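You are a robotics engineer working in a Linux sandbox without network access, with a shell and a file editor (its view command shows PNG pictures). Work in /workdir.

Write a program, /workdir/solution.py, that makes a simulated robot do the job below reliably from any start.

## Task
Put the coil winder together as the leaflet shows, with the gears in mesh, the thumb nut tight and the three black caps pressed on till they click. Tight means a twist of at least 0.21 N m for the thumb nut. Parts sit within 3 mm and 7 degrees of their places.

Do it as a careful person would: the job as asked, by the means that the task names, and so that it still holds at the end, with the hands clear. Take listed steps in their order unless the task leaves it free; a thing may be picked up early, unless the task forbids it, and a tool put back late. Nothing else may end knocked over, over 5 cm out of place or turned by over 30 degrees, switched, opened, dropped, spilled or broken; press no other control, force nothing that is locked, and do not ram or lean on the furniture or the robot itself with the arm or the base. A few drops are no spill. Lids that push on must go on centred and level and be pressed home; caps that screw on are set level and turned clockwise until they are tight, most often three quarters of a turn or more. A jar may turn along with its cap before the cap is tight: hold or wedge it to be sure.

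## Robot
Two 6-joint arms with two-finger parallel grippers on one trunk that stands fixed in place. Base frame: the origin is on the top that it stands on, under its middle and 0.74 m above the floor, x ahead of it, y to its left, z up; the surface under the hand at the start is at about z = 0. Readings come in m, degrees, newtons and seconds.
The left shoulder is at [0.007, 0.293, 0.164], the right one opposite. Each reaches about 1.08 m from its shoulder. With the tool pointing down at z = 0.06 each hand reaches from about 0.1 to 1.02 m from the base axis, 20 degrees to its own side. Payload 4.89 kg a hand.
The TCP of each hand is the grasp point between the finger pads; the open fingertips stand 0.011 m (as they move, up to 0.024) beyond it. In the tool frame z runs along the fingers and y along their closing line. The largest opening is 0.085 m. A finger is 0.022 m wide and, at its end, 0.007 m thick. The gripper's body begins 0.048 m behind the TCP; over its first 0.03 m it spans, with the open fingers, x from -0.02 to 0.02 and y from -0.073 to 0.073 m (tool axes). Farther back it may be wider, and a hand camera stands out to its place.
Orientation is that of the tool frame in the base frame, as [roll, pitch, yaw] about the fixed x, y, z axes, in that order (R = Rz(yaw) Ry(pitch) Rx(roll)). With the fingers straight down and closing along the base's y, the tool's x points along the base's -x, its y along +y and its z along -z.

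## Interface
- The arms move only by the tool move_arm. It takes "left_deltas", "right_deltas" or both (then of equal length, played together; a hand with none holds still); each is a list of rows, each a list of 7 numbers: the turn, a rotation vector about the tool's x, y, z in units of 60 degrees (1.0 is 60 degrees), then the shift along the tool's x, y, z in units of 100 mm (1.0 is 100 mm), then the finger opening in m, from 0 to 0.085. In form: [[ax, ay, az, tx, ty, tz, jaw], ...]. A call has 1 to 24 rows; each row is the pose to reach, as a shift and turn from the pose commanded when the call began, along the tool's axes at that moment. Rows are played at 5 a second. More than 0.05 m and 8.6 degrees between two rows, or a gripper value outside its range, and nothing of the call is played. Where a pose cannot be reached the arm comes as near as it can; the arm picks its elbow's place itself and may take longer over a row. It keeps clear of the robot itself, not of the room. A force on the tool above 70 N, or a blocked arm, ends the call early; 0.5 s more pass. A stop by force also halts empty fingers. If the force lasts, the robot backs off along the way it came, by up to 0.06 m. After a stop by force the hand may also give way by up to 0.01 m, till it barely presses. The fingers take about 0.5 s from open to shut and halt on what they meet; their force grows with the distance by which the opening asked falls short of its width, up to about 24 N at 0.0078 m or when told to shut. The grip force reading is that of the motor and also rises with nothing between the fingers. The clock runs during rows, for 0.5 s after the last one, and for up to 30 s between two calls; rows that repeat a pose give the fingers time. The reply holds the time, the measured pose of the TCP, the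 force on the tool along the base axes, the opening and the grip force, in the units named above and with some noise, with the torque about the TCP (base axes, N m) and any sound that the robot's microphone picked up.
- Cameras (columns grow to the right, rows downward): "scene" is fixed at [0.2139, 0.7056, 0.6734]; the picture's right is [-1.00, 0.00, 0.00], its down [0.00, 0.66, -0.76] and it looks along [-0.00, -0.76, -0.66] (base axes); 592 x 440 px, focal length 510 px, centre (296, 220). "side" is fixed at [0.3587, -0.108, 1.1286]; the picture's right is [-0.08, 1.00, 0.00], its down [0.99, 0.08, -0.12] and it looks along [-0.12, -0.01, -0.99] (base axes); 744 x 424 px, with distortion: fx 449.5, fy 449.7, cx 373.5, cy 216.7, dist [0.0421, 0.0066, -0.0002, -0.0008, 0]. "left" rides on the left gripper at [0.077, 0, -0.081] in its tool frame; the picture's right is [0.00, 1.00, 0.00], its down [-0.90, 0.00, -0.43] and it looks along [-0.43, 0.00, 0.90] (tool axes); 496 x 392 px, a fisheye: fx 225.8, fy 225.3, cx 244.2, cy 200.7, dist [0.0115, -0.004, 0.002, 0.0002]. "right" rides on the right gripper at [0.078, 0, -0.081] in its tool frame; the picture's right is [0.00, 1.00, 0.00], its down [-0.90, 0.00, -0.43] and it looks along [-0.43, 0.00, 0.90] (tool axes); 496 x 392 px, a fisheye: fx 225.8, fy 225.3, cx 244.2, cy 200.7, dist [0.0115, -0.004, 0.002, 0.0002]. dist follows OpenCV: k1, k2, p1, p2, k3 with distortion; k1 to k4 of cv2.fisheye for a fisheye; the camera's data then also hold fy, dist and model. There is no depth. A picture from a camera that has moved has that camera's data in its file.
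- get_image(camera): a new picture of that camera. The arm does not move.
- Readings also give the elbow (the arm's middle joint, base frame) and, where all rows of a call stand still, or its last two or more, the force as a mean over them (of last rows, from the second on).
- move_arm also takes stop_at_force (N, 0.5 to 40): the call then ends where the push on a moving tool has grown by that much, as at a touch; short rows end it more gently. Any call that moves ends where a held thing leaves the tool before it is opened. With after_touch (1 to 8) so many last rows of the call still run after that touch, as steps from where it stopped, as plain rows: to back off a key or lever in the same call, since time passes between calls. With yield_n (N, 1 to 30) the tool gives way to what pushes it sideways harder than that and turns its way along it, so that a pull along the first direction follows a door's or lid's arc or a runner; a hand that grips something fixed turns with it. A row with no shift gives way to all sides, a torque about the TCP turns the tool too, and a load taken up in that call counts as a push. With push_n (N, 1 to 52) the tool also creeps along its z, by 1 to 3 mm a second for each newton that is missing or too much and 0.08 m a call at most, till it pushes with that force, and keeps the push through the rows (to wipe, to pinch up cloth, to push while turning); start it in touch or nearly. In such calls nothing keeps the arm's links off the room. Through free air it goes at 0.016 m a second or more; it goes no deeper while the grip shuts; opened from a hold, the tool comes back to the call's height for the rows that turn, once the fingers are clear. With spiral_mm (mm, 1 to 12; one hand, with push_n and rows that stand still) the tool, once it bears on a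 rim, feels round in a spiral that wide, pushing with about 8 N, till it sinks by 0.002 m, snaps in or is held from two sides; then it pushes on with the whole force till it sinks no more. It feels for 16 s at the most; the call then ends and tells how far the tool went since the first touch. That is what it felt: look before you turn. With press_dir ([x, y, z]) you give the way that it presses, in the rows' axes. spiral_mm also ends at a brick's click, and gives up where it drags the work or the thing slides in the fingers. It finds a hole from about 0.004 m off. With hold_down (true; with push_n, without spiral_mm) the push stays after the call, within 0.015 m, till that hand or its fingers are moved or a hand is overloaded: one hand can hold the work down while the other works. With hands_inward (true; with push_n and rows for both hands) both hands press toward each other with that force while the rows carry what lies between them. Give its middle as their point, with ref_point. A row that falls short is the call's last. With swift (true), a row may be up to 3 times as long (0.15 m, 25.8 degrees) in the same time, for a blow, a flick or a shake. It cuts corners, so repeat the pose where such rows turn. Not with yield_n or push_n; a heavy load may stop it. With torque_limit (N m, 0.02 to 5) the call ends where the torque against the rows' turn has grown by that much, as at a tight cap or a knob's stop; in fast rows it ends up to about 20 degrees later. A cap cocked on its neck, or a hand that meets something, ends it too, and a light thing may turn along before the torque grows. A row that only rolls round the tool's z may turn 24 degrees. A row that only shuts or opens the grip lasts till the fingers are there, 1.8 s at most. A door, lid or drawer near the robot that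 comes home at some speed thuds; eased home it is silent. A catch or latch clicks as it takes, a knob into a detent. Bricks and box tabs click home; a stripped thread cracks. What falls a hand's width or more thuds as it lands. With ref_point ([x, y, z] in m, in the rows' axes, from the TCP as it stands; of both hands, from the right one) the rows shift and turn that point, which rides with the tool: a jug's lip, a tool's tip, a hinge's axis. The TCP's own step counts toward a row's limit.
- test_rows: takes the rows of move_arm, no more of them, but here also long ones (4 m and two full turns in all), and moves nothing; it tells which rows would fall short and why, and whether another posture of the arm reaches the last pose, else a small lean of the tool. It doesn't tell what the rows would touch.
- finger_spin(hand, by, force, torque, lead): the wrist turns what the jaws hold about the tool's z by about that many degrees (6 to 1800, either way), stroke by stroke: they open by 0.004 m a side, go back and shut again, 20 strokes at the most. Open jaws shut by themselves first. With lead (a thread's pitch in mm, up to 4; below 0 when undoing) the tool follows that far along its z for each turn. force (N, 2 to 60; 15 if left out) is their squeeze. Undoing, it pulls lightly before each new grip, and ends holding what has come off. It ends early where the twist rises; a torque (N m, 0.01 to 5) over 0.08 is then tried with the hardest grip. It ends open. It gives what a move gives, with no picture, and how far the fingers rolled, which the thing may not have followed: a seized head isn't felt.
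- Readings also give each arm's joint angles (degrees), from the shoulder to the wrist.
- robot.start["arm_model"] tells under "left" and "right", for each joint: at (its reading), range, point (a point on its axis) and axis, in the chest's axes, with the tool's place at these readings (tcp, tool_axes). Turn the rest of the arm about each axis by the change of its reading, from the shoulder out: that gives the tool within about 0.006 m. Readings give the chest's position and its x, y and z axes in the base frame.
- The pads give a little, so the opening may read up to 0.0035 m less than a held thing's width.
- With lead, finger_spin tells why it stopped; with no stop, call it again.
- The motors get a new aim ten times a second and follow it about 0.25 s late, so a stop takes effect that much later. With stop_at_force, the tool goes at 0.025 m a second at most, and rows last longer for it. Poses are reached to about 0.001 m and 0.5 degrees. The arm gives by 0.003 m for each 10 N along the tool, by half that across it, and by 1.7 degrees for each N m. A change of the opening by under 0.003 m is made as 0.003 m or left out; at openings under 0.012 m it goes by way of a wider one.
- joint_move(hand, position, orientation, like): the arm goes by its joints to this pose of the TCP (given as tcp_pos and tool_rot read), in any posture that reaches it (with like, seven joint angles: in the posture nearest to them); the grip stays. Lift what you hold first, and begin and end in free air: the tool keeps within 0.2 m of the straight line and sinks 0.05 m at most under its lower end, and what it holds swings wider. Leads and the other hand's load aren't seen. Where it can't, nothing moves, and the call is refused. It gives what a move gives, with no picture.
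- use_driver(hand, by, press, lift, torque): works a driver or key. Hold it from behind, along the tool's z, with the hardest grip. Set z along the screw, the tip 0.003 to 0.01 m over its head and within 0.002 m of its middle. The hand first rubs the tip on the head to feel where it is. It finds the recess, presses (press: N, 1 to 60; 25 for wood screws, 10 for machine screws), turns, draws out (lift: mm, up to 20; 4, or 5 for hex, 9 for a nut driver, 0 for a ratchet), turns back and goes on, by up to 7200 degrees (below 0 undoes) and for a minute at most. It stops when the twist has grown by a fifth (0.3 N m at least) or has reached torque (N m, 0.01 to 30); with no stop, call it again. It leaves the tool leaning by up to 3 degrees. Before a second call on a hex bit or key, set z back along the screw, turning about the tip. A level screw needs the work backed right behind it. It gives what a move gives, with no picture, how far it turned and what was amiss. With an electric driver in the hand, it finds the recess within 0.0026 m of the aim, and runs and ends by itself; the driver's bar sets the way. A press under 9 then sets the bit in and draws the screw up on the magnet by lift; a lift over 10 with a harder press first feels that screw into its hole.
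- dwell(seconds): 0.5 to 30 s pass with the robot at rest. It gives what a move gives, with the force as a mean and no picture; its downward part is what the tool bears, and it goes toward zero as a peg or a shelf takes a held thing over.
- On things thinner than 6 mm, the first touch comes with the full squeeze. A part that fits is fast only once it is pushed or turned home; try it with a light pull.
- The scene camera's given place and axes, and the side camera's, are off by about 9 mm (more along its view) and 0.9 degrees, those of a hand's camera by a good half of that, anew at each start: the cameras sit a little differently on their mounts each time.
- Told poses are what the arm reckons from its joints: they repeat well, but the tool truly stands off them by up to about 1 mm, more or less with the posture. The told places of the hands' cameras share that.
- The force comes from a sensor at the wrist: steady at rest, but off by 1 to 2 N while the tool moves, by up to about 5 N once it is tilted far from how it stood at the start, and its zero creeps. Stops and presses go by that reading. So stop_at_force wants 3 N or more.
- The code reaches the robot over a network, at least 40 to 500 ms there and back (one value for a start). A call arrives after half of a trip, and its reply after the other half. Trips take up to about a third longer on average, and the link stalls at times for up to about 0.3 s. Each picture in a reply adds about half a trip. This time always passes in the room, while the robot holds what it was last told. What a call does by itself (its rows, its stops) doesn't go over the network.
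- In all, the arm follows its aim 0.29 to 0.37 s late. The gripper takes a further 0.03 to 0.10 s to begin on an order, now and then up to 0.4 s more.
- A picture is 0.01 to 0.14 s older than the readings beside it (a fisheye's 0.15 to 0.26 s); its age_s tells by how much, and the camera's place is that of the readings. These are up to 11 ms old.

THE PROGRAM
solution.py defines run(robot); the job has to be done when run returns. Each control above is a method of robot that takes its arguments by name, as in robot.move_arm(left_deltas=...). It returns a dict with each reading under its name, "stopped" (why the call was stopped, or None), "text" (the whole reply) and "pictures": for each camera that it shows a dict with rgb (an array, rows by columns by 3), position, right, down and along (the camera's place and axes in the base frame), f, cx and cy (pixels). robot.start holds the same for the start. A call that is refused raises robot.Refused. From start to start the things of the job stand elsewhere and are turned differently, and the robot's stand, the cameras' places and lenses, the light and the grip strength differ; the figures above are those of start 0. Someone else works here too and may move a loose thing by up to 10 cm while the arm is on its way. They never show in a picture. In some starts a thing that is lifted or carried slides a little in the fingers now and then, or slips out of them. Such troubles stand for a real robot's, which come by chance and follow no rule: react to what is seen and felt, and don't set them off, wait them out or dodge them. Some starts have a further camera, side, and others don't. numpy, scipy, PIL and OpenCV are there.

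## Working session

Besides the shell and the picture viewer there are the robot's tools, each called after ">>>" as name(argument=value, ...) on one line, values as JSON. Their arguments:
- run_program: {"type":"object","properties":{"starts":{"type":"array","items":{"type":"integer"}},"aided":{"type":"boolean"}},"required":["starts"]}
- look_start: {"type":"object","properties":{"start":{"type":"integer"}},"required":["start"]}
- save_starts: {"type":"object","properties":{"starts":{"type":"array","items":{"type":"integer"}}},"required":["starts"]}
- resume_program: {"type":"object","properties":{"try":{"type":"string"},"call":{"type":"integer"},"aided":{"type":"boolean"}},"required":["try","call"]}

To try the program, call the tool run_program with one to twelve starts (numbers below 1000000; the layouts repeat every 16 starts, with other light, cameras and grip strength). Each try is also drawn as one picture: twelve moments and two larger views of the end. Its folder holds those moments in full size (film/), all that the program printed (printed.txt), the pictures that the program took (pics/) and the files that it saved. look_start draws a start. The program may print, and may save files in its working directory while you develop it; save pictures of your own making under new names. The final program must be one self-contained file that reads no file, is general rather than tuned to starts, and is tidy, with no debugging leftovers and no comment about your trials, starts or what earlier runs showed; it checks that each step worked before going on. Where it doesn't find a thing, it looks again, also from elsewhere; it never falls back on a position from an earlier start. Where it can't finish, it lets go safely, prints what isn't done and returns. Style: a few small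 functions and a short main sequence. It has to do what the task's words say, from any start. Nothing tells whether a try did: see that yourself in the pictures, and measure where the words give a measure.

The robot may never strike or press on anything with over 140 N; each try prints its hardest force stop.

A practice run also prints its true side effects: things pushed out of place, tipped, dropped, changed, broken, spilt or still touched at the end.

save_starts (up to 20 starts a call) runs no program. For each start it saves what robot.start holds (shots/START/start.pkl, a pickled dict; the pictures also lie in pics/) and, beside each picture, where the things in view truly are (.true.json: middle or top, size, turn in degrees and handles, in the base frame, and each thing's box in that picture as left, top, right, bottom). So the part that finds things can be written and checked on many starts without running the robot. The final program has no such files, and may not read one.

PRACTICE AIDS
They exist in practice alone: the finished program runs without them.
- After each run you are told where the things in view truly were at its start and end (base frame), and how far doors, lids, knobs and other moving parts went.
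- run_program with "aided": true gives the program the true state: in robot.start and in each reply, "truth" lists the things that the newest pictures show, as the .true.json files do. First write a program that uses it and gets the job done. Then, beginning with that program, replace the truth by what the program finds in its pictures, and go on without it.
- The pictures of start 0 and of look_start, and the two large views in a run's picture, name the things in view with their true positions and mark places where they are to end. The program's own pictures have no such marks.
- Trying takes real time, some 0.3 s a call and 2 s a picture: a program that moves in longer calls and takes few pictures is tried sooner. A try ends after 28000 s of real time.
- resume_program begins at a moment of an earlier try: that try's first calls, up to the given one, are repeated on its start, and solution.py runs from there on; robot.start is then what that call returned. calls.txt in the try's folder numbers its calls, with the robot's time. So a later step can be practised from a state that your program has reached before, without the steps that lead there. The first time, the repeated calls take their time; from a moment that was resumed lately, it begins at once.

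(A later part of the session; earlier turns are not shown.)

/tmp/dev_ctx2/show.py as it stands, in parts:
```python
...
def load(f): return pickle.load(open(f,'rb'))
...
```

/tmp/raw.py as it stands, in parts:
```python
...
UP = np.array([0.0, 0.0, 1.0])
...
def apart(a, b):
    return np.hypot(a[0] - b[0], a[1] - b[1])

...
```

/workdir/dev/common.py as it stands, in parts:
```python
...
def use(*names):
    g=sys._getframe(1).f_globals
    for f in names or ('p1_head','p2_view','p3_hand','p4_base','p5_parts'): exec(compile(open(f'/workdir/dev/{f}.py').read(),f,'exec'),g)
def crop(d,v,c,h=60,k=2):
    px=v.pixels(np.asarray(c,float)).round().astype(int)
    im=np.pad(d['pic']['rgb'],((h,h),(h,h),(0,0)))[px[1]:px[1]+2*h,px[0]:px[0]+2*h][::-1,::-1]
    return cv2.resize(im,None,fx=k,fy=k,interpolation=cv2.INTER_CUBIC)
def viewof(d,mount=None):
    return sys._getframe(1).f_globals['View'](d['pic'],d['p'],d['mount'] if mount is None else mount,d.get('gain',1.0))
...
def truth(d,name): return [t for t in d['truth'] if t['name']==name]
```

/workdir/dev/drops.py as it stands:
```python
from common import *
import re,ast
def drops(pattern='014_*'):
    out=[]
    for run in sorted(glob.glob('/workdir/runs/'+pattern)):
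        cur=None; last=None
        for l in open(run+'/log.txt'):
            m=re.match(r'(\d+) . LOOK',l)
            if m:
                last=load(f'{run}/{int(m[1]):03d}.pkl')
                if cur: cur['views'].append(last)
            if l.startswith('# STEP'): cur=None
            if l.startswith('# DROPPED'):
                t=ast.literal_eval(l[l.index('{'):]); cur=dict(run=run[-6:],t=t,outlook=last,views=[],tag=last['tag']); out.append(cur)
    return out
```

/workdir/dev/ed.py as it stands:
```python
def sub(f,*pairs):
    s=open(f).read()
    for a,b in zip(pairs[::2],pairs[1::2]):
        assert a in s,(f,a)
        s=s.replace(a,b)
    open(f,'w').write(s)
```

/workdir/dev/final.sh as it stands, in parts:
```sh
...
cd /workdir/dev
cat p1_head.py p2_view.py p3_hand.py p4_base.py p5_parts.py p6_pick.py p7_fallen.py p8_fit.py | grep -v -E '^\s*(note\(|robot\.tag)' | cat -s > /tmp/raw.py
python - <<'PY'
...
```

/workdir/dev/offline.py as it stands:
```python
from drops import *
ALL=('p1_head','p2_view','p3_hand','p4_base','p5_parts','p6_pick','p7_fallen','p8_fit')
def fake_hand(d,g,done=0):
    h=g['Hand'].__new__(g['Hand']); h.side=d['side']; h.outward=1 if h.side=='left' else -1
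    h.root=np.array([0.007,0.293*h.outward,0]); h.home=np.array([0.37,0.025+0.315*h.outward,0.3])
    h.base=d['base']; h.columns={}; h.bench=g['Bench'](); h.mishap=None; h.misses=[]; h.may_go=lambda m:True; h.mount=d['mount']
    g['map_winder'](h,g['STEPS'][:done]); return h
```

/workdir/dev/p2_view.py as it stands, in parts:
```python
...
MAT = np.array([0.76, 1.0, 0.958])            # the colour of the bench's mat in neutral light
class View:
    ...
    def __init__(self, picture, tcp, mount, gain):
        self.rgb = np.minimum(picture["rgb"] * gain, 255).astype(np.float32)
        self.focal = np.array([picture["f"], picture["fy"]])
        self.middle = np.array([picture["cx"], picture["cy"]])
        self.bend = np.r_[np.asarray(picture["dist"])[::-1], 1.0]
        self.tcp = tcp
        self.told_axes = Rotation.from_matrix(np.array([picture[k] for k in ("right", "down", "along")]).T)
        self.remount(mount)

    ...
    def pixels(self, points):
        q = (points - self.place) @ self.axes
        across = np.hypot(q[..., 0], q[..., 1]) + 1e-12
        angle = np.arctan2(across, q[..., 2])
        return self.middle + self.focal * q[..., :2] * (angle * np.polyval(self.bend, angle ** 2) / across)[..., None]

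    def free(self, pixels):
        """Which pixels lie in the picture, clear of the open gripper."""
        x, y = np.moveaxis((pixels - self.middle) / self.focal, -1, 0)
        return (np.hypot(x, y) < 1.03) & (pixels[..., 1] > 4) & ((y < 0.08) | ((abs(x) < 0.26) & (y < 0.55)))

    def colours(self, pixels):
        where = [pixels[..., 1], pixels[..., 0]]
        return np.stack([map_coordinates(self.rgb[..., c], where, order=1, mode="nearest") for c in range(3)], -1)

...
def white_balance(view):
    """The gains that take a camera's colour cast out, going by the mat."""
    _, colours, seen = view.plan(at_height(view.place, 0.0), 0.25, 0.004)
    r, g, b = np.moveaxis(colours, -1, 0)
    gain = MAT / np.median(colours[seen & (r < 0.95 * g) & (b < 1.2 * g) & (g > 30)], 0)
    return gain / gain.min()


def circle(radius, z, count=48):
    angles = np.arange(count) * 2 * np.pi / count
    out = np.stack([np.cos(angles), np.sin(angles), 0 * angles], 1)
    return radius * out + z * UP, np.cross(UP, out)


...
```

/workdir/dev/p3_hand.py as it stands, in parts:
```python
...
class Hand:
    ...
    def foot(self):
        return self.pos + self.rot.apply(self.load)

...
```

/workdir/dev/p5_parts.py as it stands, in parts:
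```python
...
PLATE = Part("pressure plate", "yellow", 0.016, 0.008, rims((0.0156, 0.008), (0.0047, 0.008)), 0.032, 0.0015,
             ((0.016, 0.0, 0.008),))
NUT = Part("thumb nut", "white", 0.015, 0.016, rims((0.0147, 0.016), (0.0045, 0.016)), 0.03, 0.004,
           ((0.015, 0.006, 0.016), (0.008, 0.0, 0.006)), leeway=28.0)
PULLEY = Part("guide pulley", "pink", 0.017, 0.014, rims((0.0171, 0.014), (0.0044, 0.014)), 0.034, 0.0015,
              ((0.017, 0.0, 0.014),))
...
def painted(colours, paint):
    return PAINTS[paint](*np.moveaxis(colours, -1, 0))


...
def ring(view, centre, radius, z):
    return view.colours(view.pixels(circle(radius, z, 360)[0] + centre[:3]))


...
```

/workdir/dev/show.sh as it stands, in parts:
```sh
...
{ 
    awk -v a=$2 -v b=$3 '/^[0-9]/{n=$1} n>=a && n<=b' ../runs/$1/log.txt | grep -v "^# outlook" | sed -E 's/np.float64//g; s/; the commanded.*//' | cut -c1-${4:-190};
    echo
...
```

>>> run_program(starts=[104,208,213,214,219,221,231,234], aided=true)

```text
start 104: the program ran to its end; ended at 1099 s after 489 calls; force stops 0; side effects: none; picture: runs/032_start104/film.png
truly, at the start (base frame, m): brake pad middle [0.351, 0.354, 0.008], turned -96.0 degrees; brake pad middle [0.49, 0.248, 0.008], turned -96.0 degrees; wire spool middle [0.494, 0.333, 0.024], turned -96.0 degrees; pressure plate middle [0.415, 0.256, 0.008], turned -96.0 degrees; guide pulley middle [0.341, 0.264, 0.011], turned -96.0 degrees; chuck pinion middle [0.25, -0.22, 0.022], turned -112.0 degrees; idler gear middle [0.221, -0.305, 0.014], turned -112.0 degrees; crank gear middle [0.35, -0.347, 0.023], turned -112.0 degrees; winding mandrel middle [0.485, -0.095, 0.032], turned -70.0 degrees; thumb nut middle [0.42, 0.346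, 0.012], turned -96.0 degrees; push cap middle [0.317, -0.241, 0.011], turned -112.0 degrees; push cap middle [0.292, -0.29, 0.011], turned -112.0 degrees; push cap middle [0.377, -0.266, 0.011], turned -112.0 degrees; small carton middle [0.707, 0.46, 0.045], turned -84.0 degrees; leaflet middle [0.676, 0.03, 0.133], turned -90.0 degrees; mandrel holder middle [0.485, -0.095, 0.009], turned -70.0 degrees
truly, at the end (base frame, m): brake pad middle [0.327, 0.128, 0.018], turned 8.0 degrees; brake pad middle [0.327, 0.128, 0.065], turned 15.0 degrees; wire spool middle [0.327, 0.128, 0.041], turned 4.0 degrees; pressure plate middle [0.327, 0.128, 0.073], turned 17.0 degrees; guide pulley middle [0.305, 0.066, 0.042], turned 22.0 degrees; chuck pinion middle [0.327, 0.014, 0.034], turned -89.0 degrees; idler gear middle [0.327, -0.016, 0.026], turned -16.0 degrees; crank gear middle [0.327, -0.061, 0.035], turned -93.0 degrees; winding mandrel middle [0.327, 0.014, 0.065], turned -18.0 degrees; thumb nut middle [0.327, 0.128, 0.085], turned 176.0 degrees; push cap middle [0.327, -0.017, 0.044], turned -66.0 degrees; push cap middle [0.305, 0.066, 0.057], turned -52.0 degrees; push cap middle [0.327, -0.061, 0.044], turned -48.0 degrees; spool parts tray middle [0.42, 0.305, 0.008], turned -97.0 degrees; gear tray middle [0.301, -0.294, 0.008], turned -112.0 degrees; mandrel holder middle [0.485, -0.095, 0.009], turned -70.0 degrees
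brake pad: the fingers met something beside it

start 208: the program ran to its end; ended at 1092 s after 552 calls; force stops 0; side effects: none; picture: runs/032_start208/film.png
truly, at the start (base frame, m): brake pad middle [0.166, 0.198, 0.008], turned -72.0 degrees; brake pad middle [0.336, 0.158, 0.008], turned -72.0 degrees; wire spool middle [0.305, 0.238, 0.024], turned -72.0 degrees; pressure plate middle [0.265, 0.135, 0.008], turned -72.0 degrees; guide pulley middle [0.193, 0.112, 0.011], turned -72.0 degrees; chuck pinion middle [0.21, -0.358, 0.022], turned -83.0 degrees; idler gear middle [0.225, -0.447, 0.014], turned -83.0 degrees; crank gear middle [0.358, -0.422, 0.023], turned -83.0 degrees; winding mandrel middle [0.464, -0.144, 0.032], turned -94.0 degrees; thumb nut middle [0.232, 0.219, 0.012], turned -72.0 degrees; push cap middle [0.279, -0.345, 0.011], turned -83.0 degrees; push cap middle [0.28, -0.4, 0.011], turned -83.0 degrees; push cap middle [0.343, -0.338, 0.011], turned -83.0 degrees; leaflet middle [0.64, -0.053, 0.133], turned -97.0 degrees; small carton middle [0.707, 0.36, 0.045], turned -84.0 degrees; mandrel holder middle [0.464, -0.144, 0.009], turned -94.0 degrees
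truly, at the end (base frame, m): brake pad middle [0.327, 0.028, 0.018], turned -4.0 degrees; brake pad middle [0.327, 0.028, 0.065], turned 67.0 degrees; wire spool middle [0.327, 0.028, 0.041], turned 54.0 degrees; pressure plate middle [0.327, 0.028, 0.073], turned 84.0 degrees; guide pulley middle [0.305, -0.034, 0.042], turned 83.0 degrees; chuck pinion middle [0.327, -0.086, 0.034], turned 62.0 degrees; idler gear middle [0.327, -0.116, 0.026], turned 101.0 degrees; crank gear middle [0.327, -0.161, 0.035], turned -88.0 degrees; winding mandrel middle [0.327, -0.086, 0.065], turned -41.0 degrees; thumb nut middle [0.327, 0.028, 0.085], turned 134.0 degrees; push cap middle [0.327, -0.117, 0.044], turned -40.0 degrees; push cap middle [0.305, -0.034, 0.057], turned -106.0 degrees; push cap middle [0.327, -0.161, 0.044], turned -35.0 degrees; gear tray middle [0.29, -0.399, 0.008], turned -83.0 degrees; mandrel holder middle [0.464, -0.144, 0.009], turned -94.0 degrees; spool parts tray middle [0.251, 0.178, 0.008], turned -72.0 degrees

start 213: the program ran to its end; ended at 1051 s after 460 calls; force stops 0; side effects: none; picture: runs/032_start213/film.png
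truly, at the start (base frame, m): brake pad middle [0.222, 0.274, 0.008], turned -63.0 degrees; brake pad middle [0.397, 0.26, 0.008], turned -63.0 degrees; wire spool middle [0.354, 0.334, 0.024], turned -63.0 degrees; pressure plate middle [0.33, 0.227, 0.008], turned -63.0 degrees; guide pulley middle [0.263, 0.193, 0.011], turned -63.0 degrees; chuck pinion middle [0.409, -0.308, 0.022], turned -91.0 degrees; idler gear middle [0.412, -0.398, 0.014], turned -91.0 degrees; crank gear middle [0.547, -0.391, 0.023], turned -91.0 degrees; winding mandrel middle [0.441, -0.166, 0.032], turned -56.0 degrees; thumb nut middle [0.285, 0.305, 0.012], turned -63.0 degrees; push cap middle [0.479, -0.305, 0.011], turned -91.0 degrees; push cap middle [0.473, -0.36, 0.011], turned -91.0 degrees; push cap middle [0.544, -0.306, 0.011], turned -91.0 degrees; gear tray middle [0.483, -0.36, 0.008], turned -91.0 degrees; mandrel holder middle [0.441, -0.166, 0.009], turned -56.0 degrees; leaflet middle [0.642, 0.003, 0.133], turned -84.0 degrees
truly, at the end (base frame, m): brake pad middle [0.327, 0.028, 0.018], turned 76.0 degrees; brake pad middle [0.327, 0.028, 0.066], turned 44.0 degrees; wire spool middle [0.327, 0.028, 0.042], turned 45.0 degrees; pressure plate middle [0.327, 0.028, 0.073], turned 63.0 degrees; guide pulley middle [0.305, -0.034, 0.042], turned 97.0 degrees; chuck pinion middle [0.327, -0.086, 0.034], turned -19.0 degrees; idler gear middle [0.327, -0.117, 0.026], turned 15.0 degrees; crank gear middle [0.327, -0.161, 0.035], turned -88.0 degrees; winding mandrel middle [0.327, -0.086, 0.065], turned 0.0 degrees; thumb nut middle [0.327, 0.028, 0.085], turned -60.0 degrees; push cap middle [0.327, -0.117, 0.044], turned -21.0 degrees; push cap middle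 [0.327, -0.161, 0.044], turned -10.0 degrees; push cap middle [0.305, -0.034, 0.057], turned -20.0 degrees; spool parts tray middle [0.31, 0.267, 0.008], turned -63.0 degrees; mandrel holder middle [0.441, -0.166, 0.009], turned -56.0 degrees; gear tray middle [0.483, -0.36, 0.008], turned -91.0 degrees

start 214: the program ran to its end; ended at 1528 s after 1024 calls; force stops 1, the hardest at 70 N; side effects: none; picture: runs/032_start214/film.png
truly, at the start (base frame, m): brake pad middle [0.211, 0.346, 0.008], turned -80.0 degrees; brake pad middle [0.374, 0.283, 0.008], turned -80.0 degrees; wire spool middle [0.354, 0.366, 0.024], turned -80.0 degrees; pressure plate middle [0.3, 0.27, 0.008], turned -80.0 degrees; guide pulley middle [0.226, 0.258, 0.011], turned -80.0 degrees; chuck pinion middle [0.262, -0.255, 0.022], turned -88.0 degrees; idler gear middle [0.271, -0.345, 0.014], turned -88.0 degrees; crank gear middle [0.405, -0.33, 0.023], turned -88.0 degrees; winding mandrel middle [0.452, -0.009, 0.032], turned -110.0 degrees; thumb nut middle [0.28, 0.358, 0.012], turned -80.0 degrees; push cap middle [0.332, -0.248, 0.011], turned -88.0 degrees; push cap middle [0.329, -0.303, 0.011], turned -88.0 degrees; push cap middle [0.397, -0.245, 0.011], turned -88.0 degrees; leaflet middle [0.615, 0.004, 0.133], turned -94.0 degrees; mandrel holder middle [0.451, -0.009, 0.009], turned -110.0 degrees; small carton middle [0.657, 0.41, 0.045], turned -84.0 degrees
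truly, at the end (base frame, m): brake pad middle [0.277, 0.078, 0.066], turned 122.0 degrees; brake pad middle [0.277, 0.078, 0.018], turned 33.0 degrees; wire spool middle [0.277, 0.078, 0.042], turned 19.0 degrees; pressure plate middle [0.3, 0.27, 0.008], turned -80.0 degrees; guide pulley middle [0.226, 0.258, 0.011], turned -80.0 degrees; chuck pinion middle [0.262, -0.255, 0.022], turned -88.0 degrees; idler gear middle [0.271, -0.345, 0.014], turned -88.0 degrees; crank gear middle [0.405, -0.33, 0.023], turned -88.0 degrees; winding mandrel middle [0.452, -0.009, 0.032], turned -110.0 degrees; thumb nut middle [0.28, 0.358, 0.012], turned -80.0 degrees; push cap middle [0.332, -0.248, 0.011], turned -88.0 degrees; push cap middle [0.329, -0.303, 0.011], turned -88.0 degrees; push cap middle [0.397, -0.245, 0.011], turned -88.0 degrees; gear tray middle [0.339, -0.302, 0.008], turned -88.0 degrees; spool parts tray middle [0.292, 0.315, 0.008], turned -80.0 degrees; small carton middle [0.656, 0.427, 0.045], turned -93.0 degrees
brake pad: it is not in the hand
pressure plate: a place is out of the left hand's reach
pressure plate: a place is out of the left hand's reach
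pressure plate: a place is out of the left hand's reach
pressure plate: a place is out of the left hand's reach
pressure plate: a place is out of the left hand's reach
pressure plate: the fingers did not get hold of it
pressure plate: the fingers did not get hold of it
pressure plate: the fingers did not get hold of it
pressure plate: the fingers did not get hold of it
pressure plate: the fingers did not get hold of it
pressure plate: stopped in row 3 (left hand): the force on the tool passed its limit at 70 N (the readings are from after the stop); the commanded pose is now the measured one
pressure plate: the fingers did not get hold of it
the pressure plate could not be fitted; not done: pressure plate, thumb nut, guide pulley, chuck pinion, idler gear, crank gear, cap, cap, cap, mandrel

start 219: the program ran to its end; ended at 891 s after 453 calls; force stops 0; side effects: none; picture: runs/032_start219/film.png
truly, at the start (base frame, m): brake pad middle [0.2, 0.368, 0.008], turned -75.0 degrees; brake pad middle [0.368, 0.318, 0.008], turned -75.0 degrees; wire spool middle [0.342, 0.399, 0.024], turned -75.0 degrees; pressure plate middle [0.295, 0.299, 0.008], turned -75.0 degrees; guide pulley middle [0.222, 0.281, 0.011], turned -75.0 degrees; chuck pinion middle [0.41, -0.206, 0.022], turned -112.0 degrees; idler gear middle [0.381, -0.291, 0.014], turned -112.0 degrees; crank gear middle [0.51, -0.333, 0.023], turned -112.0 degrees; winding mandrel middle [0.443, -0.015, 0.032], turned -56.0 degrees; thumb nut middle [0.268, 0.385, 0.012], turned -75.0 degrees; push cap middle [0.477, -0.228, 0.011], turned -112.0 degrees; push cap middle [0.452, -0.277, 0.011], turned -112.0 degrees; push cap middle [0.537, -0.253, 0.011], turned -112.0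 degrees; leaflet middle [0.634, 0.139, 0.133], turned -84.0 degrees; mandrel holder middle [0.443, -0.015, 0.009], turned -56.0 degrees; spool parts tray middle [0.284, 0.343, 0.008], turned -75.0 degrees
truly, at the end (base frame, m): brake pad middle [0.327, 0.128, 0.018], turned -23.0 degrees; brake pad middle [0.327, 0.128, 0.065], turned 34.0 degrees; wire spool middle [0.327, 0.128, 0.041], turned 15.0 degrees; pressure plate middle [0.327, 0.128, 0.073], turned 43.0 degrees; guide pulley middle [0.305, 0.066, 0.042], turned 12.0 degrees; chuck pinion middle [0.327, 0.014, 0.034], turned -73.0 degrees; idler gear middle [0.327, -0.016, 0.026], turned -9.0 degrees; crank gear middle [0.327, -0.061, 0.035], turned -99.0 degrees; winding mandrel middle [0.327, 0.014, 0.065], turned -13.0 degrees; thumb nut middle [0.327, 0.128, 0.085], turned 145.0 degrees; push cap middle [0.327, -0.016, 0.044], turned -47.0 degrees; push cap middle [0.305, 0.066, 0.057], turned -42.0 degrees; push cap middle [0.327, -0.061, 0.044], turned -69.0 degrees; spool parts tray middle [0.284, 0.343, 0.008], turned -75.0 degrees; gear tray middle [0.461, -0.281, 0.008], turned -112.0 degrees; leaflet middle [0.634, 0.139, 0.133], turned -84.0 degrees

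start 221: the program ran to its end; ended at 915 s after 439 calls; force stops 0; side effects: none; picture: runs/032_start221/film.png
truly, at the start (base frame, m): brake pad middle [0.352, 0.403, 0.008], turned -101.0 degrees; brake pad middle [0.481, 0.285, 0.008], turned -101.0 degrees; wire spool middle [0.493, 0.37, 0.024], turned -101.0 degrees; pressure plate middle [0.408, 0.3, 0.008], turned -101.0 degrees; guide pulley middle [0.334, 0.315, 0.011], turned -101.0 degrees; chuck pinion middle [0.235, -0.266, 0.022], turned -94.0 degrees; idler gear middle [0.233, -0.356, 0.014], turned -94.0 degrees; crank gear middle [0.368, -0.357, 0.023], turned -94.0 degrees; winding mandrel middle [0.488, -0.07, 0.032], turned -100.0 degrees; thumb nut middle [0.42, 0.389, 0.012], turned -101.0 degrees; push cap middle [0.305, -0.267, 0.011], turned -94.0 degrees; push cap middle [0.296, -0.321, 0.011], turned -94.0 degrees; push cap middle [0.37, -0.271, 0.011], turned -94.0 degrees; leaflet middle [0.657, -0.013, 0.133], turned -92.0 degrees; small carton middle [0.707, 0.46, 0.045], turned -84.0 degrees; spool parts tray middle [0.417, 0.344, 0.008], turned -101.0 degrees
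truly, at the end (base frame, m): brake pad middle [0.327, 0.128, 0.018], turned -13.0 degrees; brake pad middle [0.327, 0.128, 0.066], turned 16.0 degrees; wire spool middle [0.327, 0.128, 0.042], turned -5.0 degrees; pressure plate middle [0.327, 0.128, 0.073], turned 9.0 degrees; guide pulley middle [0.305, 0.066, 0.042], turned 10.0 degrees; chuck pinion middle [0.327, 0.014, 0.034], turned -162.0 degrees; idler gear middle [0.327, -0.016, 0.026], turned -56.0 degrees; crank gear middle [0.327, -0.061, 0.035], turned -92.0 degrees; winding mandrel middle [0.327, 0.014, 0.065], turned -49.0 degrees; thumb nut middle [0.327, 0.128, 0.085], turned -161.0 degrees; push cap middle [0.327, -0.017, 0.044], turned -35.0 degrees; push cap middle [0.305, 0.066, 0.057], turned -65.0 degrees; push cap middle [0.327, -0.061, 0.044], turned -25.0 degrees; spool parts tray middle [0.417, 0.344, 0.008], turned -101.0 degrees; gear tray middle [0.306, -0.322, 0.008], turned -94.0 degrees; mandrel holder middle [0.488, -0.07, 0.009], turned -100.0 degrees

start 231: the program ran to its end; ended at 1100 s after 583 calls; force stops 0; side effects: none; picture: runs/032_start231/film.png
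truly, at the start (base frame, m): brake pad middle [0.257, 0.364, 0.008], turned -88.0 degrees; brake pad middle [0.411, 0.28, 0.008], turned -88.0 degrees; wire spool middle [0.402, 0.365, 0.024], turned -88.0 degrees; pressure plate middle [0.336, 0.277, 0.008], turned -88.0 degrees; guide pulley middle [0.261, 0.274, 0.011], turned -88.0 degrees; chuck pinion middle [0.226, -0.192, 0.022], turned -97.0 degrees; idler gear middle [0.219, -0.282, 0.014], turned -97.0 degrees; crank gear middle [0.355, -0.29, 0.023], turned -97.0 degrees; winding mandrel middle [0.477, -0.079, 0.032], turned -59.0 degrees; thumb nut middle [0.327, 0.367, 0.012], turned -88.0 degrees; push cap middle [0.296, -0.196, 0.011], turned -97.0 degrees; push cap middle [0.284, -0.25, 0.011], turned -97.0 degrees; push cap middle [0.36, -0.205, 0.011], turned -97.0 degrees; small carton middle [0.707, 0.46, 0.045], turned -84.0 degrees; leaflet middle [0.673, -0.005, 0.133], turned -91.0 degrees; mandrel holder middle [0.477, -0.079, 0.009], turned -59.0 degrees
truly, at the end (base frame, m): brake pad middle [0.327, 0.128, 0.065], turned -44.0 degrees; brake pad middle [0.327, 0.128, 0.018], turned 24.0 degrees; wire spool middle [0.327, 0.128, 0.041], turned 15.0 degrees; pressure plate middle [0.327, 0.128, 0.073], turned 25.0 degrees; guide pulley middle [0.305, 0.066, 0.042], turned 38.0 degrees; chuck pinion middle [0.327, 0.014, 0.034], turned -86.0 degrees; idler gear middle [0.327, -0.017, 0.026], turned -38.0 degrees; crank gear middle [0.327, -0.061, 0.035], turned -93.0 degrees; winding mandrel middle [0.327, 0.014, 0.065], turned -9.0 degrees; thumb nut middle [0.327, 0.128, 0.085], turned -171.0 degrees; push cap middle [0.305, 0.066, 0.057], turned -68.0 degrees; push cap middle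 [0.327, -0.017, 0.044], turned -44.0 degrees; push cap middle [0.327, -0.061, 0.044], turned -42.0 degrees; spool parts tray middle [0.334, 0.322, 0.008], turned -88.0 degrees; gear tray middle [0.294, -0.251, 0.008], turned -97.0 degrees; mandrel holder middle [0.477, -0.079, 0.009], turned -59.0 degrees
brake pad: stopped in row 5 (left hand): the held thing left the tool; the commanded pose is now the measured one
guide pulley: it is not in the hand

start 234: the program ran to its end; ended at 1147 s after 595 calls; force stops 0; side effects: none; picture: runs/032_start234/film.png
truly, at the start (base frame, m): brake pad middle [0.204, 0.423, 0.008], turned -76.0 degrees; brake pad middle [0.372, 0.374, 0.008], turned -76.0 degrees; wire spool middle [0.346, 0.455, 0.024], turned -76.0 degrees; pressure plate middle [0.299, 0.355, 0.008], turned -76.0 degrees; guide pulley middle [0.226, 0.336, 0.011], turned -76.0 degrees; chuck pinion middle [0.139, -0.184, 0.022], turned -93.0 degrees; idler gear middle [0.138, -0.274, 0.014], turned -93.0 degrees; crank gear middle [0.274, -0.272, 0.023], turned -93.0 degrees; winding mandrel middle [0.38, -0.08, 0.032], turned -96.0 degrees; thumb nut middle [0.272, 0.441, 0.012], turned -76.0 degrees; push cap middle [0.209, -0.183, 0.011], turned -93.0 degrees; push cap middle [0.201, -0.238, 0.011], turned -93.0 degrees; push cap middle [0.274, -0.187, 0.011], turned -93.0 degrees; large unit middle [0.352, 0.935, 0.047], turned -30.0 degrees; leaflet middle [0.579, 0.048, 0.133], turned -93.0 degrees; large unit middle [0.352, 0.987, 0.047], turned -50.0 degrees
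truly, at the end (base frame, m): brake pad middle [0.277, 0.178, 0.065], turned 79.0 degrees; brake pad middle [0.277, 0.178, 0.018], turned 20.0 degrees; wire spool middle [0.277, 0.178, 0.041], turned 10.0 degrees; pressure plate middle [0.277, 0.178, 0.073], turned 58.0 degrees; guide pulley middle [0.255, 0.116, 0.042], turned 113.0 degrees; chuck pinion middle [0.277, 0.064, 0.034], turned -88.0 degrees; idler gear middle [0.277, 0.033, 0.026], turned -44.0 degrees; crank gear middle [0.277, -0.011, 0.035], turned -87.0 degrees; winding mandrel middle [0.277, 0.064, 0.065], turned -52.0 degrees; thumb nut middle [0.277, 0.178, 0.085], turned -132.0 degrees; push cap middle [0.277, 0.033, 0.044], turned -69.0 degrees; push cap middle [0.277, -0.011, 0.044], turned -34.0 degrees; push cap middle [0.255, 0.116, 0.057], turned -74.0 degrees; spool parts tray middle [0.288, 0.398, 0.008], turned -76.0 degrees; gear tray middle [0.211, -0.238, 0.008], turned -93.0 degrees; mandrel holder middle [0.38, -0.08, 0.009], turned -96.0 degrees
```

```bash
cd /workdir/runs/032_start214; awk '/STEP pressure/{f=1} f' log.txt | sed -E 's/np.float64//g' | grep -E '^#|LOOK' | cut -c1-200 | head -60
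```

```text
# STEP pressure plate
319 l LOOK outlooks<standing 
# outlook [([0.129, 0.601, 0.0], (0.14)), ([0.601, 0.453, 0.0], (0.12))]
321 l LOOK outlooks<standing 
# outlook [([0.408, -0.315, 0.004], (0.23)), ([0.264, -0.254, 0.004], (0.18))]
323 l LOOK outlooks<standing 
# outlook [([0.261, -0.254, 0.004], (0.18))]
326 l LOOK outlooks<standing 
# outlook []
328 l LOOK outlooks<standing 
# outlook [([0.615, 0.464, -0.0], (0.25)), ([0.621, 0.344, -0.0], (0.19)), ([0.568, 0.591, 0.0], (0.14))]
331 l LOOK outlooks<standing 
# outlook [([0.606, 0.462, -0.0], (0.29)), ([0.616, 0.352, -0.0], (0.28))]
333 l LOOK outlooks<strays 
335 l LOOK outlooks<strays 
337 l LOOK outlooks<strays 
340 l LOOK outlooks<strays 
342 l LOOK outlooks<strays 
345 l LOOK outlooks<strays 
# stray [ 0.257 -0.261  0.012] 0.37
377 l LOOK views_round<righted 
387 l LOOK views_round<righted 
394 l LOOK views_round<righted 
# flat 0 0
# lie [ 0.2624 -0.2551  0.0225] tilt 72 to 95 merit 0.36
# draw out 270 2 0
# TROUBLE pressure plate a place is out of the left hand's reach
398 l LOOK on_post<fit 
# on post [0 0] seat 0.07
400 l LOOK on_post<fit 
# on post [0 0] seat 0.07
403 l LOOK outlooks<strays 
405 l LOOK outlooks<strays 
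407 l LOOK outlooks<strays 
410 l LOOK outlooks<strays 
412 l LOOK outlooks<strays 
415 l LOOK outlooks<strays 
# stray [ 0.259 -0.259  0.012] 0.38
447 l LOOK views_round<righted 
457 l LOOK views_round<righted 
466 l LOOK views_round<righted 
# lie [ 0.2621 -0.2553  0.0227] tilt 73 to 97 merit 0.34
# draw out 225 -44 0
# TROUBLE pressure plate a place is out of the left hand's reach
470 l LOOK on_post<fit 
# on post [0 0] seat 0.07
472 l LOOK on_post<fit 
# on post [0 0] seat 0.07
475 l LOOK outlooks<strays 
477 l LOOK outlooks<strays 
479 l LOOK outlooks<strays 
482 l LOOK outlooks<strays 
484 l LOOK outlooks<strays 
487 l LOOK outlooks<strays 
# stray [ 0.258 -0.26   0.012] 0.37
519 l LOOK views_round<righted 
529 l LOOK views_round<righted 
538 l LOOK views_round<righted 
# flat 0 0
# lie [ 0.2619 -0.255   0.0224] tilt 73 to 97 merit 0.36
```

```bash
cd /workdir/dev; cat > t50.py <<'EOF'
from offline import *
use(*ALL)
def note(*a): pass
ims=[];c=np.array([0.3,0.27,0.004])
for n in (319,321,323,326,328,331):
    d=load(f'/workdir/runs/032_start214/{n:03d}.pkl'); v=viewof(d); ims.append(crop(d,v,c,40,3))
    print(n,d['gain'],np.percentile(ring(v,c,0.011,0.008),[10,50,90],axis=0).round().tolist())
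d=load(f'/workdir/runs/032_start214/319.pkl')
cv2.imwrite('/workdir/v/a.png',np.vstack([np.hstack(ims),np.pad(d['pic']['rgb'],((0,0),(0,1440-496),(0,0)))])[...,::-1])
EOF
python t50.py
```

```text
319 [1.     1.0435 1.0624] [[231.0, 242.0, 203.0], [232.0, 243.0, 229.0], [233.0, 244.0, 242.0]]
321 [1.     1.0435 1.0624] [[248.0, 255.0, 255.0], [251.0, 255.0, 255.0], [254.0, 255.0, 255.0]]
323 [1.     1.0435 1.0624] [[218.0, 243.0, 246.0], [232.0, 250.0, 255.0], [241.0, 251.0, 255.0]]Traceback (most recent call last):
  File "/workdir/dev/t50.py", line 6, in <module>
    d=load(f'/workdir/runs/032_start214/{n:03d}.pkl'); v=viewof(d); ims.append(crop(d,v,c,40,3))
                                                                               ~~~~^^^^^^^^^^^^
  File "/workdir/dev/common.py", line 11, in crop
    return cv2.resize(im,None,fx=k,fy=k,interpolation=cv2.INTER_CUBIC)
           ~~~~~~~~~~^^^^^^^^^^^^^^^^^^^^^^^^^^^^^^^^^^^^^^^^^^^^^^^^^
cv2.error: OpenCV(4.12.0) /io/opencv/modules/imgproc/src/resize.cpp:4208: error: (-215:Assertion failed) !ssize.empty() in function 'resize'
```

View /workdir/v/a.png

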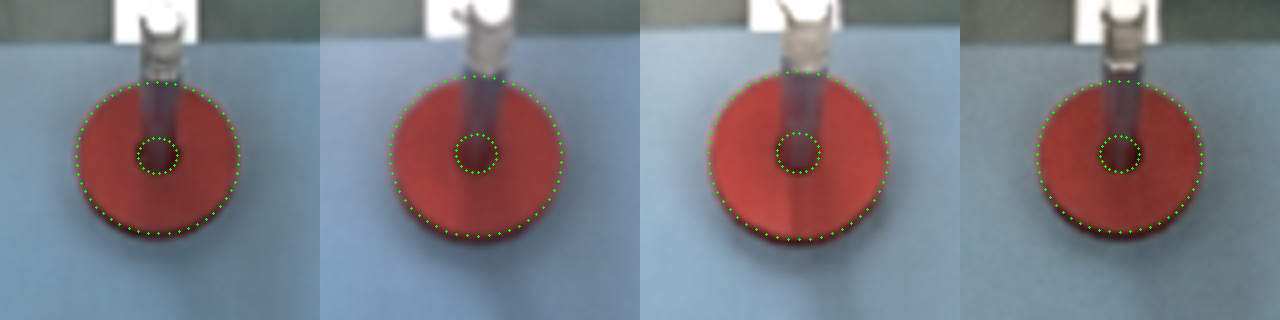

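```bash
cd /workdir/dev; sed -i 's/(319,321,323,326,328,331)/(319,321,323,328,331)/; s/1440-496/1200-496/' t50.py; python t50.py
```

```text
319 [1.     1.0435 1.0624] [[231.0, 242.0, 203.0], [232.0, 243.0, 229.0], [233.0, 244.0, 242.0]]
321 [1.     1.0435 1.0624] [[248.0, 255.0, 255.0], [251.0, 255.0, 255.0], [254.0, 255.0, 255.0]]
323 [1.     1.0435 1.0624] [[218.0, 243.0, 246.0], [232.0, 250.0, 255.0], [241.0, 251.0, 255.0]]
328 [1.     1.0435 1.0624] [[233.0, 246.0, 233.0], [235.0, 247.0, 239.0], [237.0, 249.0, 241.0]]
331 [1.     1.0435 1.0624] [[251.0, 255.0, 217.0], [252.0, 255.0, 237.0], [253.0, 255.0, 249.0]]
```

View /workdir/v/a.png

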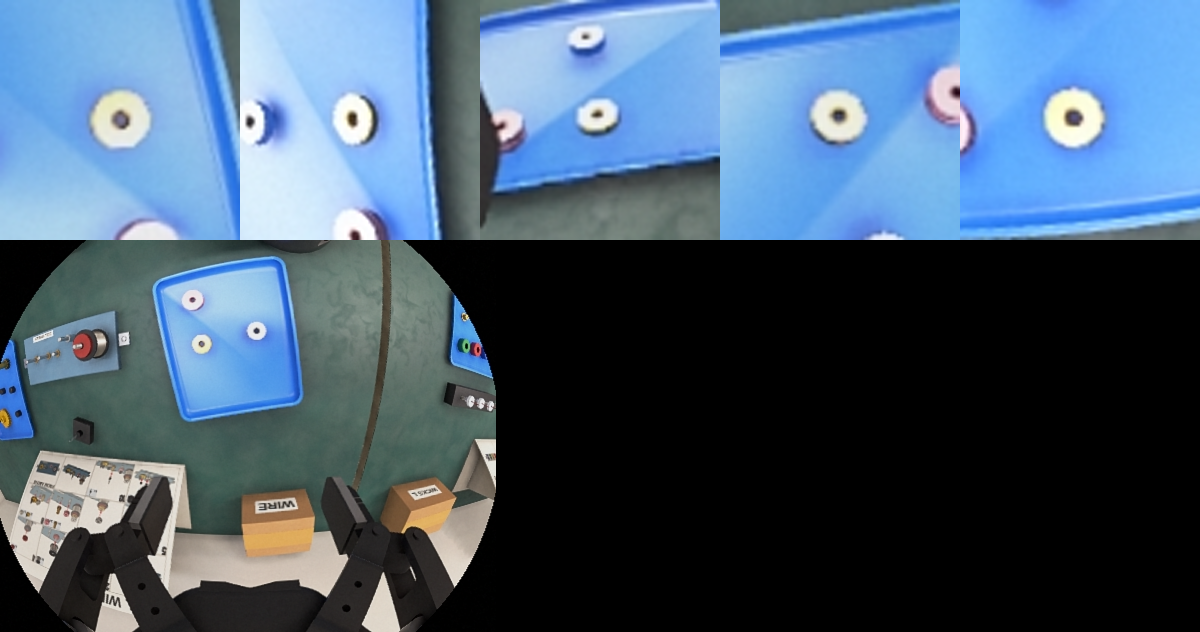

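```bash
cd /workdir/dev; python - <<'EOF'
from ed import sub
sub('p2_view.py', '''        self.rgb = np.minimum(picture["rgb"] * gain, 255).astype(np.float32)
''', '''        raw = picture["rgb"].astype(np.float32)
        self.rgb = raw + np.float32(gain - 1) * np.minimum(raw, 2.2 * (255 - raw))      # highlights carry no cast
''', '''    gain = MAT / np.median(colours[seen & (r < 0.95 * g) & (b < 1.2 * g) & (g > 30)], 0)
    return gain / gain.min()
''', '''    mat = np.median(colours[seen & (r < 0.95 * g) & (b < 1.2 * g) & (g > 30)], 0)
    return MAT * mat[1] / mat
''')
EOF
cat >> common.py <<'EOF'
_T=pickle.load(open('/workdir/dev/T.pkl','rb'))
def loadp(f):
    d=pickle.load(open(f,'rb'))
    if not isinstance(d,dict) or 'pic' not in d: return None
    if 'gain' in d: d['gain']=d['gain']/d['gain'][1]
    else:
        t=_T.get((f.split('/')[-2].split('_')[-1],d.get('side')))
        d['gain']=np.ones(3) if t is None else np.array([0.76,1,0.958])*t[1]/t
    return d
def allp(pat='0[0-9][0-9]',most=700):
    for run in sorted(glob.glob(f'/workdir/runs/{pat}_start*')):
        for f in sorted(glob.glob(run+'/[0-9]*.pkl'),key=lambda f:int(os.path.basename(f)[:-4])):
            if int(os.path.basename(f)[:-4])>most: break
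            try: d=loadp(f)
            except Exception: continue
            if d and d.get('truth') and d.get('base') is not None and 'who' in d and len(d.get('mount',[]))==6: yield f[14:],d
EOF
cp /tmp/T.pkl T.pkl; cat > t51.py <<'EOF'
from offline import *
use(*ALL)
N={'pressure plate':(PLATE,.004),'thumb nut':(NUT,.008),'guide pulley':(PULLEY,.007)}
rows=[]
for f,d in allp():
    if d['side']!='left': continue
    v=None
    for t in d['truth']:
        if t['name'] not in N or t['tilt']>3: continue
        p,h=N[t['name']]; foot=np.array(t['centre'])-h*UP
        if foot[2]>0.006 or apart(foot,v.place if v else d['p'])>0.3: continue
        v=v or viewof(d)
        if not v.free(v.pixels(circle(0.02,0.008)[0]+foot)).all(): continue
        # as it would be seen when taken for the plate
        face=foot+p.face*UP; asplate=face+(v.place-face)*(0.012-face[2])/(v.place[2]-face[2])-0.008*UP
        c=np.concatenate([ring(v,asplate,r,z) for r,z in ((0.008,0.008),(0.011,0.008),(0.014,0.008),(0.016,0.004))])
        y=(np.minimum(c[:,0],c[:,1])-c[:,2])/c[:,1]
        rows.append((f,t['name'],np.linalg.norm(foot-v.place),np.percentile(y,[50,80,90,97]),np.median(c[:1080],0),painted(c,'yellow').mean()))
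pickle.dump(rows,open('/tmp/tinge.pkl','wb'))
for n in N:
    for lo,hi in ((0,0.25),(0.25,0.45),(0.45,1)):
        R=[r for r in rows if r[1]==n and lo<r[2]<hi]
        if R: print(n,lo,hi,len(R)); print(np.percentile([np.r_[r[3],r[5]] for r in R],[0,1,5,50,95,99,100],axis=0).T.round(2))
R=sorted([r for r in rows if r[1]=='pressure plate' and r[2]<0.25],key=lambda r:r[3][2])[:8]
for r in R: print(r[0],r[3],r[4].round(),r[5])
EOF
python t51.py
```

```text
pressure plate 0 0.25 314
[[-0.1  -0.02  0.04  0.57  0.63  0.64  0.64]
 [-0.01  0.03  0.12  0.6   0.64  0.65  0.67]
 [-0.    0.04  0.19  0.61  0.65  0.65  0.67]
 [ 0.    0.09  0.26  0.61  0.66  0.77  0.85]
 [ 0.    0.    0.17  0.85  0.89  0.91  0.92]]
pressure plate 0.25 0.45 580
[[-0.08 -0.03  0.01  0.37  0.49  0.54  0.57]
 [-0.06  0.01  0.06  0.46  0.58  0.6   0.61]
 [-0.06  0.01  0.07  0.5   0.59  0.61  0.63]
 [-0.05  0.03  0.09  0.52  0.6   0.62  0.65]
 [ 0.    0.    0.    0.73  0.84  0.97  1.  ]]
pressure plate 0.45 1 42
[[-0.08 -0.07 -0.05 -0.01  0.39  0.5   0.53]
 [-0.05 -0.04 -0.    0.02  0.47  0.57  0.58]
 [-0.04 -0.03  0.01  0.04  0.48  0.59  0.6 ]
 [-0.04 -0.02  0.02  0.06  0.51  0.6   0.61]
 [ 0.    0.    0.    0.    0.77  0.92  1.  ]]
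thumb nut 0 0.25 402
[[-0.11 -0.08 -0.05 -0.    0.04  0.05  0.06]
 [-0.08 -0.07 -0.03  0.01  0.05  0.05  0.06]
 [-0.08 -0.06 -0.03  0.01  0.05  0.06  0.07]
 [-0.08 -0.06 -0.03  0.01  0.05  0.06  0.07]
 [ 0.    0.    0.    0.    0.    0.    0.  ]]
thumb nut 0.25 0.45 440
[[-0.13 -0.12 -0.1  -0.03 -0.01  0.    0.02]
 [-0.09 -0.06 -0.04 -0.    0.02  0.02  0.04]
 [-0.08 -0.06 -0.04 -0.    0.02  0.03  0.04]
 [-0.08 -0.05 -0.04  0.    0.03  0.03  0.04]
 [ 0.    0.    0.    0.    0.    0.    0.  ]]
thumb nut 0.45 1 10
[[-0.1  -0.1  -0.1  -0.03  0.01  0.02  0.02]
 [-0.04 -0.03 -0.02 -0.    0.02  0.03  0.03]
 [-0.03 -0.03 -0.02  0.    0.03  0.03  0.03]
 [-0.03 -0.03 -0.02  0.    0.04  0.04  0.04]
 [ 0.    0.    0.    0.    0.    0.    0.  ]]
guide pulley 0 0.25 377
[[-0.17 -0.12 -0.08 -0.05 -0.    0.    0.02]
 [-0.16 -0.1  -0.08 -0.04  0.    0.01  0.03]
 [-0.15 -0.09 -0.07 -0.03  0.    0.01  0.03]
 [-0.15 -0.08 -0.07 -0.03  0.    0.02  0.03]
 [ 0.    0.    0.    0.    0.    0.    0.  ]]
guide pulley 0.25 0.45 767
[[-0.27 -0.21 -0.09 -0.03  0.01  0.02  0.02]
 [-0.21 -0.15 -0.07 -0.02  0.01  0.02  0.03]
 [-0.17 -0.11 -0.07 -0.01  0.02  0.03  0.04]
 [-0.16 -0.1  -0.07 -0.01  0.02  0.03  0.07]
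 [ 0.    0.    0.    0.    0.    0.    0.  ]]
guide pulley 0.45 1 43
[[-0.13 -0.11 -0.08 -0.01  0.02  0.02  0.02]
 [-0.12 -0.09 -0.06 -0.    0.02  0.03  0.03]
 [-0.11 -0.09 -0.06  0.    0.03  0.03  0.03]
 [-0.11 -0.09 -0.06  0.    0.03  0.03  0.03]
 [ 0.    0.    0.    0.    0.    0.    0.  ]]
014_start8/102.pkl [-0.0281 -0.013  -0.0045  0.0032] [72. 71. 73.] 0.0
014_start7/107.pkl [-0.0062  0.0036  0.0175  0.1009] [55. 54. 55.] 0.016666666666666666
028_start101/201.pkl [0.     0.0087 0.0215 0.2268] [255. 255. 254.] 0.059722222222222225
028_start100/089.pkl [0.024  0.0364 0.0447 0.0521] [255. 255. 248.] 0.0
014_start7/165.pkl [0.0262 0.0414 0.0458 0.0742] [176. 170. 165.] 0.0
014_start7/182.pkl [-0.0957  0.0423  0.062   0.2485] [105. 114. 177.] 0.0
032_start104/092.pkl [0.0193 0.0447 0.0643 0.0898] [250. 248. 242.] 0.0
014_start7/212.pkl [-0.021   0.0424  0.0757  0.2631] [115. 109. 193.] 0.03611111111111111
```

```bash
cd /workdir/dev; cat > t52.py <<'EOF'
from offline import *
use(*ALL)
rows=pickle.load(open('/tmp/tinge.pkl','rb'))
out=[]
for name,h in (('pressure plate',.004),('thumb nut',.008),('guide pulley',.007)):
    R=[r for r in rows if r[1]==name and r[2]<0.22 and r[4].min()>215]
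    R=sorted(R,key=lambda r:r[3][2])[:8] if name[0]=='p' else R[::len(R)//8][:8]
    ims=[]
    for r in R:
        d=loadp('/workdir/runs/'+r[0]); v=viewof(d); c=truth(d,name)[0]['centre']; ims.append(crop(d,v,c,36,2))
        print(r[0],round(r[2],3),end='; ')
    print(); out.append(np.hstack(ims))
cv2.imwrite('/workdir/v/a.png',np.vstack(out)[...,::-1])
EOF
python t52.py
```

```text
028_start101/201.pkl 0.21; 028_start100/089.pkl 0.211; 032_start104/092.pkl 0.153; 013_start9/084.pkl 0.196; 012_start4/058.pkl 0.198; 032_start231/045.pkl 0.171; 028_start105/088.pkl 0.2; 028_start100/122.pkl 0.191; 
008_start1/054.pkl 0.17; 013_start10/045.pkl 0.181; 013_start6/107.pkl 0.182; 015_start10/045.pkl 0.181; 016_start12/220.pkl 0.189; 016_start7/432.pkl 0.163; 025_start6/328.pkl 0.189; 032_start104/092.pkl 0.163; 
010_start10/121.pkl 0.186; 012_start4/203.pkl 0.18; 013_start5/129.pkl 0.187; 015_start10/045.pkl 0.191; 016_start10/383.pkl 0.216; 017_start14/133.pkl 0.169; 025_start6/176.pkl 0.198; 032_start213/114.pkl 0.203; 
```

View /workdir/v/a.png

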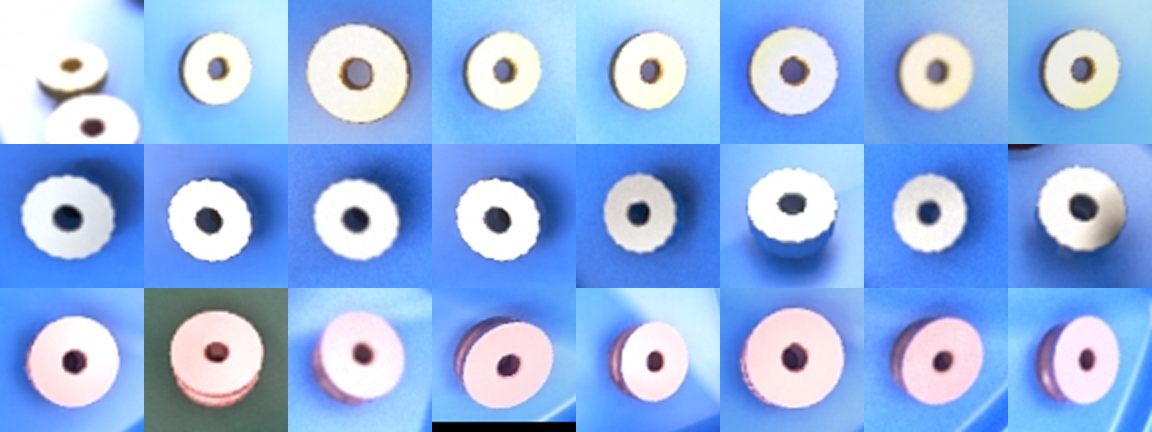

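```bash
cd /workdir/dev; sed -i 's/for r,z in ((0.008,0.008),(0.011,0.008),(0.014,0.008),(0.016,0.004))/for r,z in ((0.008,0.008),(0.011,0.008),(0.014,0.008),(0.016,0.004),(0.003,0.008),(0.004,0.008),(0.005,0.008))/; s/\[50,80,90,97\]/[50,90,97,99]/' t51.py; python t51.py | head -36; cd ../runs/032_start214;  sed -E 's/np.float64//g' log.txt | awk '/STEP pressure/{f=1} f' | grep -E '^# (stray|lie|seize|draw|TROUBLE)|70 N' | tail -32 | cut -c1-200
```

```text
pressure plate 0 0.25 314
[[-0.07 -0.01  0.04  0.48  0.62  0.63  0.65]
 [-0.01  0.05  0.27  0.61  0.78  0.92  0.94]
 [ 0.    0.14  0.35  0.62  0.94  1.    1.  ]
 [ 0.01  0.26  0.38  0.63  0.98  1.    1.  ]
 [ 0.    0.01  0.21  0.68  0.75  0.77  0.8 ]]
pressure plate 0.25 0.45 580
[[-0.35 -0.02  0.03  0.33  0.54  0.57  0.61]
 [-0.06  0.03  0.13  0.51  0.8   0.89  0.96]
 [-0.06  0.08  0.16  0.54  0.98  1.    1.  ]
 [-0.05  0.1   0.17  0.55  1.    1.    1.  ]
 [ 0.    0.    0.15  0.73  0.86  0.94  0.98]]
pressure plate 0.45 1 42
[[-0.06 -0.05 -0.03  0.03  0.48  0.58  0.58]
 [-0.04 -0.03  0.01  0.13  0.6   0.73  0.77]
 [-0.04 -0.02  0.02  0.16  0.73  0.82  0.88]
 [-0.03 -0.01  0.02  0.18  0.77  0.87  0.92]
 [ 0.    0.    0.    0.1   0.86  0.93  0.98]]
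thumb nut 0 0.25 402
[[-0.17 -0.15 -0.13 -0.05  0.02  0.05  0.06]
 [-0.08 -0.07 -0.03  0.01  0.05  0.07  0.12]
 [-0.07 -0.05 -0.02  0.01  0.06  0.1   0.28]
 [-0.07 -0.05 -0.02  0.02  0.08  0.13  0.4 ]
 [ 0.    0.    0.    0.    0.    0.    0.  ]]
thumb nut 0.25 0.45 440
[[-0.18 -0.17 -0.13 -0.07 -0.02  0.    0.03]
 [-0.09 -0.05 -0.03 -0.    0.02  0.03  0.04]
 [-0.08 -0.04 -0.02  0.    0.02  0.04  0.08]
 [-0.08 -0.04 -0.02  0.    0.03  0.04  0.1 ]
 [ 0.    0.    0.    0.    0.    0.    0.  ]]
thumb nut 0.45 1 10
[[-0.04 -0.04 -0.04 -0.01  0.02  0.03  0.03]
 [-0.02 -0.02 -0.01  0.    0.04  0.05  0.05]
 [-0.02 -0.02 -0.01  0.01  0.05  0.06  0.06]
 [-0.02 -0.02 -0.01  0.01  0.06  0.07  0.07]
 [ 0.    0.    0.    0.    0.    0.    0.  ]]
# lie [0.6092 0.3512 0.0247] tilt 63 to -158 merit 0.63
# seize 22 0.0 slant 63 drawback 12.86
# TROUBLE pressure plate the fingers did not get hold of it
# stray [0.603 0.35  0.012] 0.39
# lie [0.6018 0.3476 0.0456] tilt 60 to -141 merit 0.52
# seize 39 -16.0 slant 44 drawback 4.8
# TROUBLE pressure plate the fingers did not get hold of it
# stray [0.6   0.36  0.012] 0.59
# lie [0.5903 0.3524 0.0503] tilt 65 to -134 merit 0.54
# draw out 255 -8 0
# lie [0.6    0.3589 0.0374] tilt 64 to -149 merit 0.54
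# seize 31 -24.0 slant 40 drawback 4.14
# TROUBLE pressure plate the fingers did not get hold of it
# stray [0.599 0.367 0.012] 0.58
# lie [0.5871 0.3594 0.0536] tilt 69 to -139 merit 0.55
# seize 11 -16.0 slant 50 drawback 2.05
# TROUBLE pressure plate the fingers did not get hold of it
# stray [0.601 0.373 0.012] 0.44
# lie [0.5885 0.3612 0.0536] tilt 66 to -141 merit 0.54
# seize 39 -16.0 slant 50 drawback 2.35
# TROUBLE pressure plate the fingers did not get hold of it
# stray [0.599 0.374 0.012] 0.62
# lie [0.5936 0.3758 0.0431] tilt 63 to -152 merit 0.47
# draw out 225 -50 0
# lie [0.597  0.3787 0.0255] tilt 68 to -176 merit 0.57
# draw out 165 71 0
980 l 1454s travel<draw_out  p=[595.1 378.9 114. ] y=70.8 t=0.5 F=[-1.2, -0.1, 0.4] Tz=0.0 w=0.0 g=0.0  stopped in row 3 (left hand): the force on the tool passed its limit at 70 N (the readings are f
# TROUBLE pressure plate stopped in row 3 (left hand): the force on the tool passed its limit at 70 N (the readings are from after the stop); the commanded pose is now the measured one
# stray [0.6   0.377 0.012] 0.5
# lie [0.5947 0.3764 0.0343] tilt 66 to -157 merit 0.48
# seize 38 0.0 slant 65 drawback 10.98
# TROUBLE pressure plate the fingers did not get hold of it/workdir/dev/t51.py:17: RuntimeWarning: divide by zero encountered in divide
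  y=(np.minimum(c[:,0],c[:,1])-c[:,2])/c[:,1]
```

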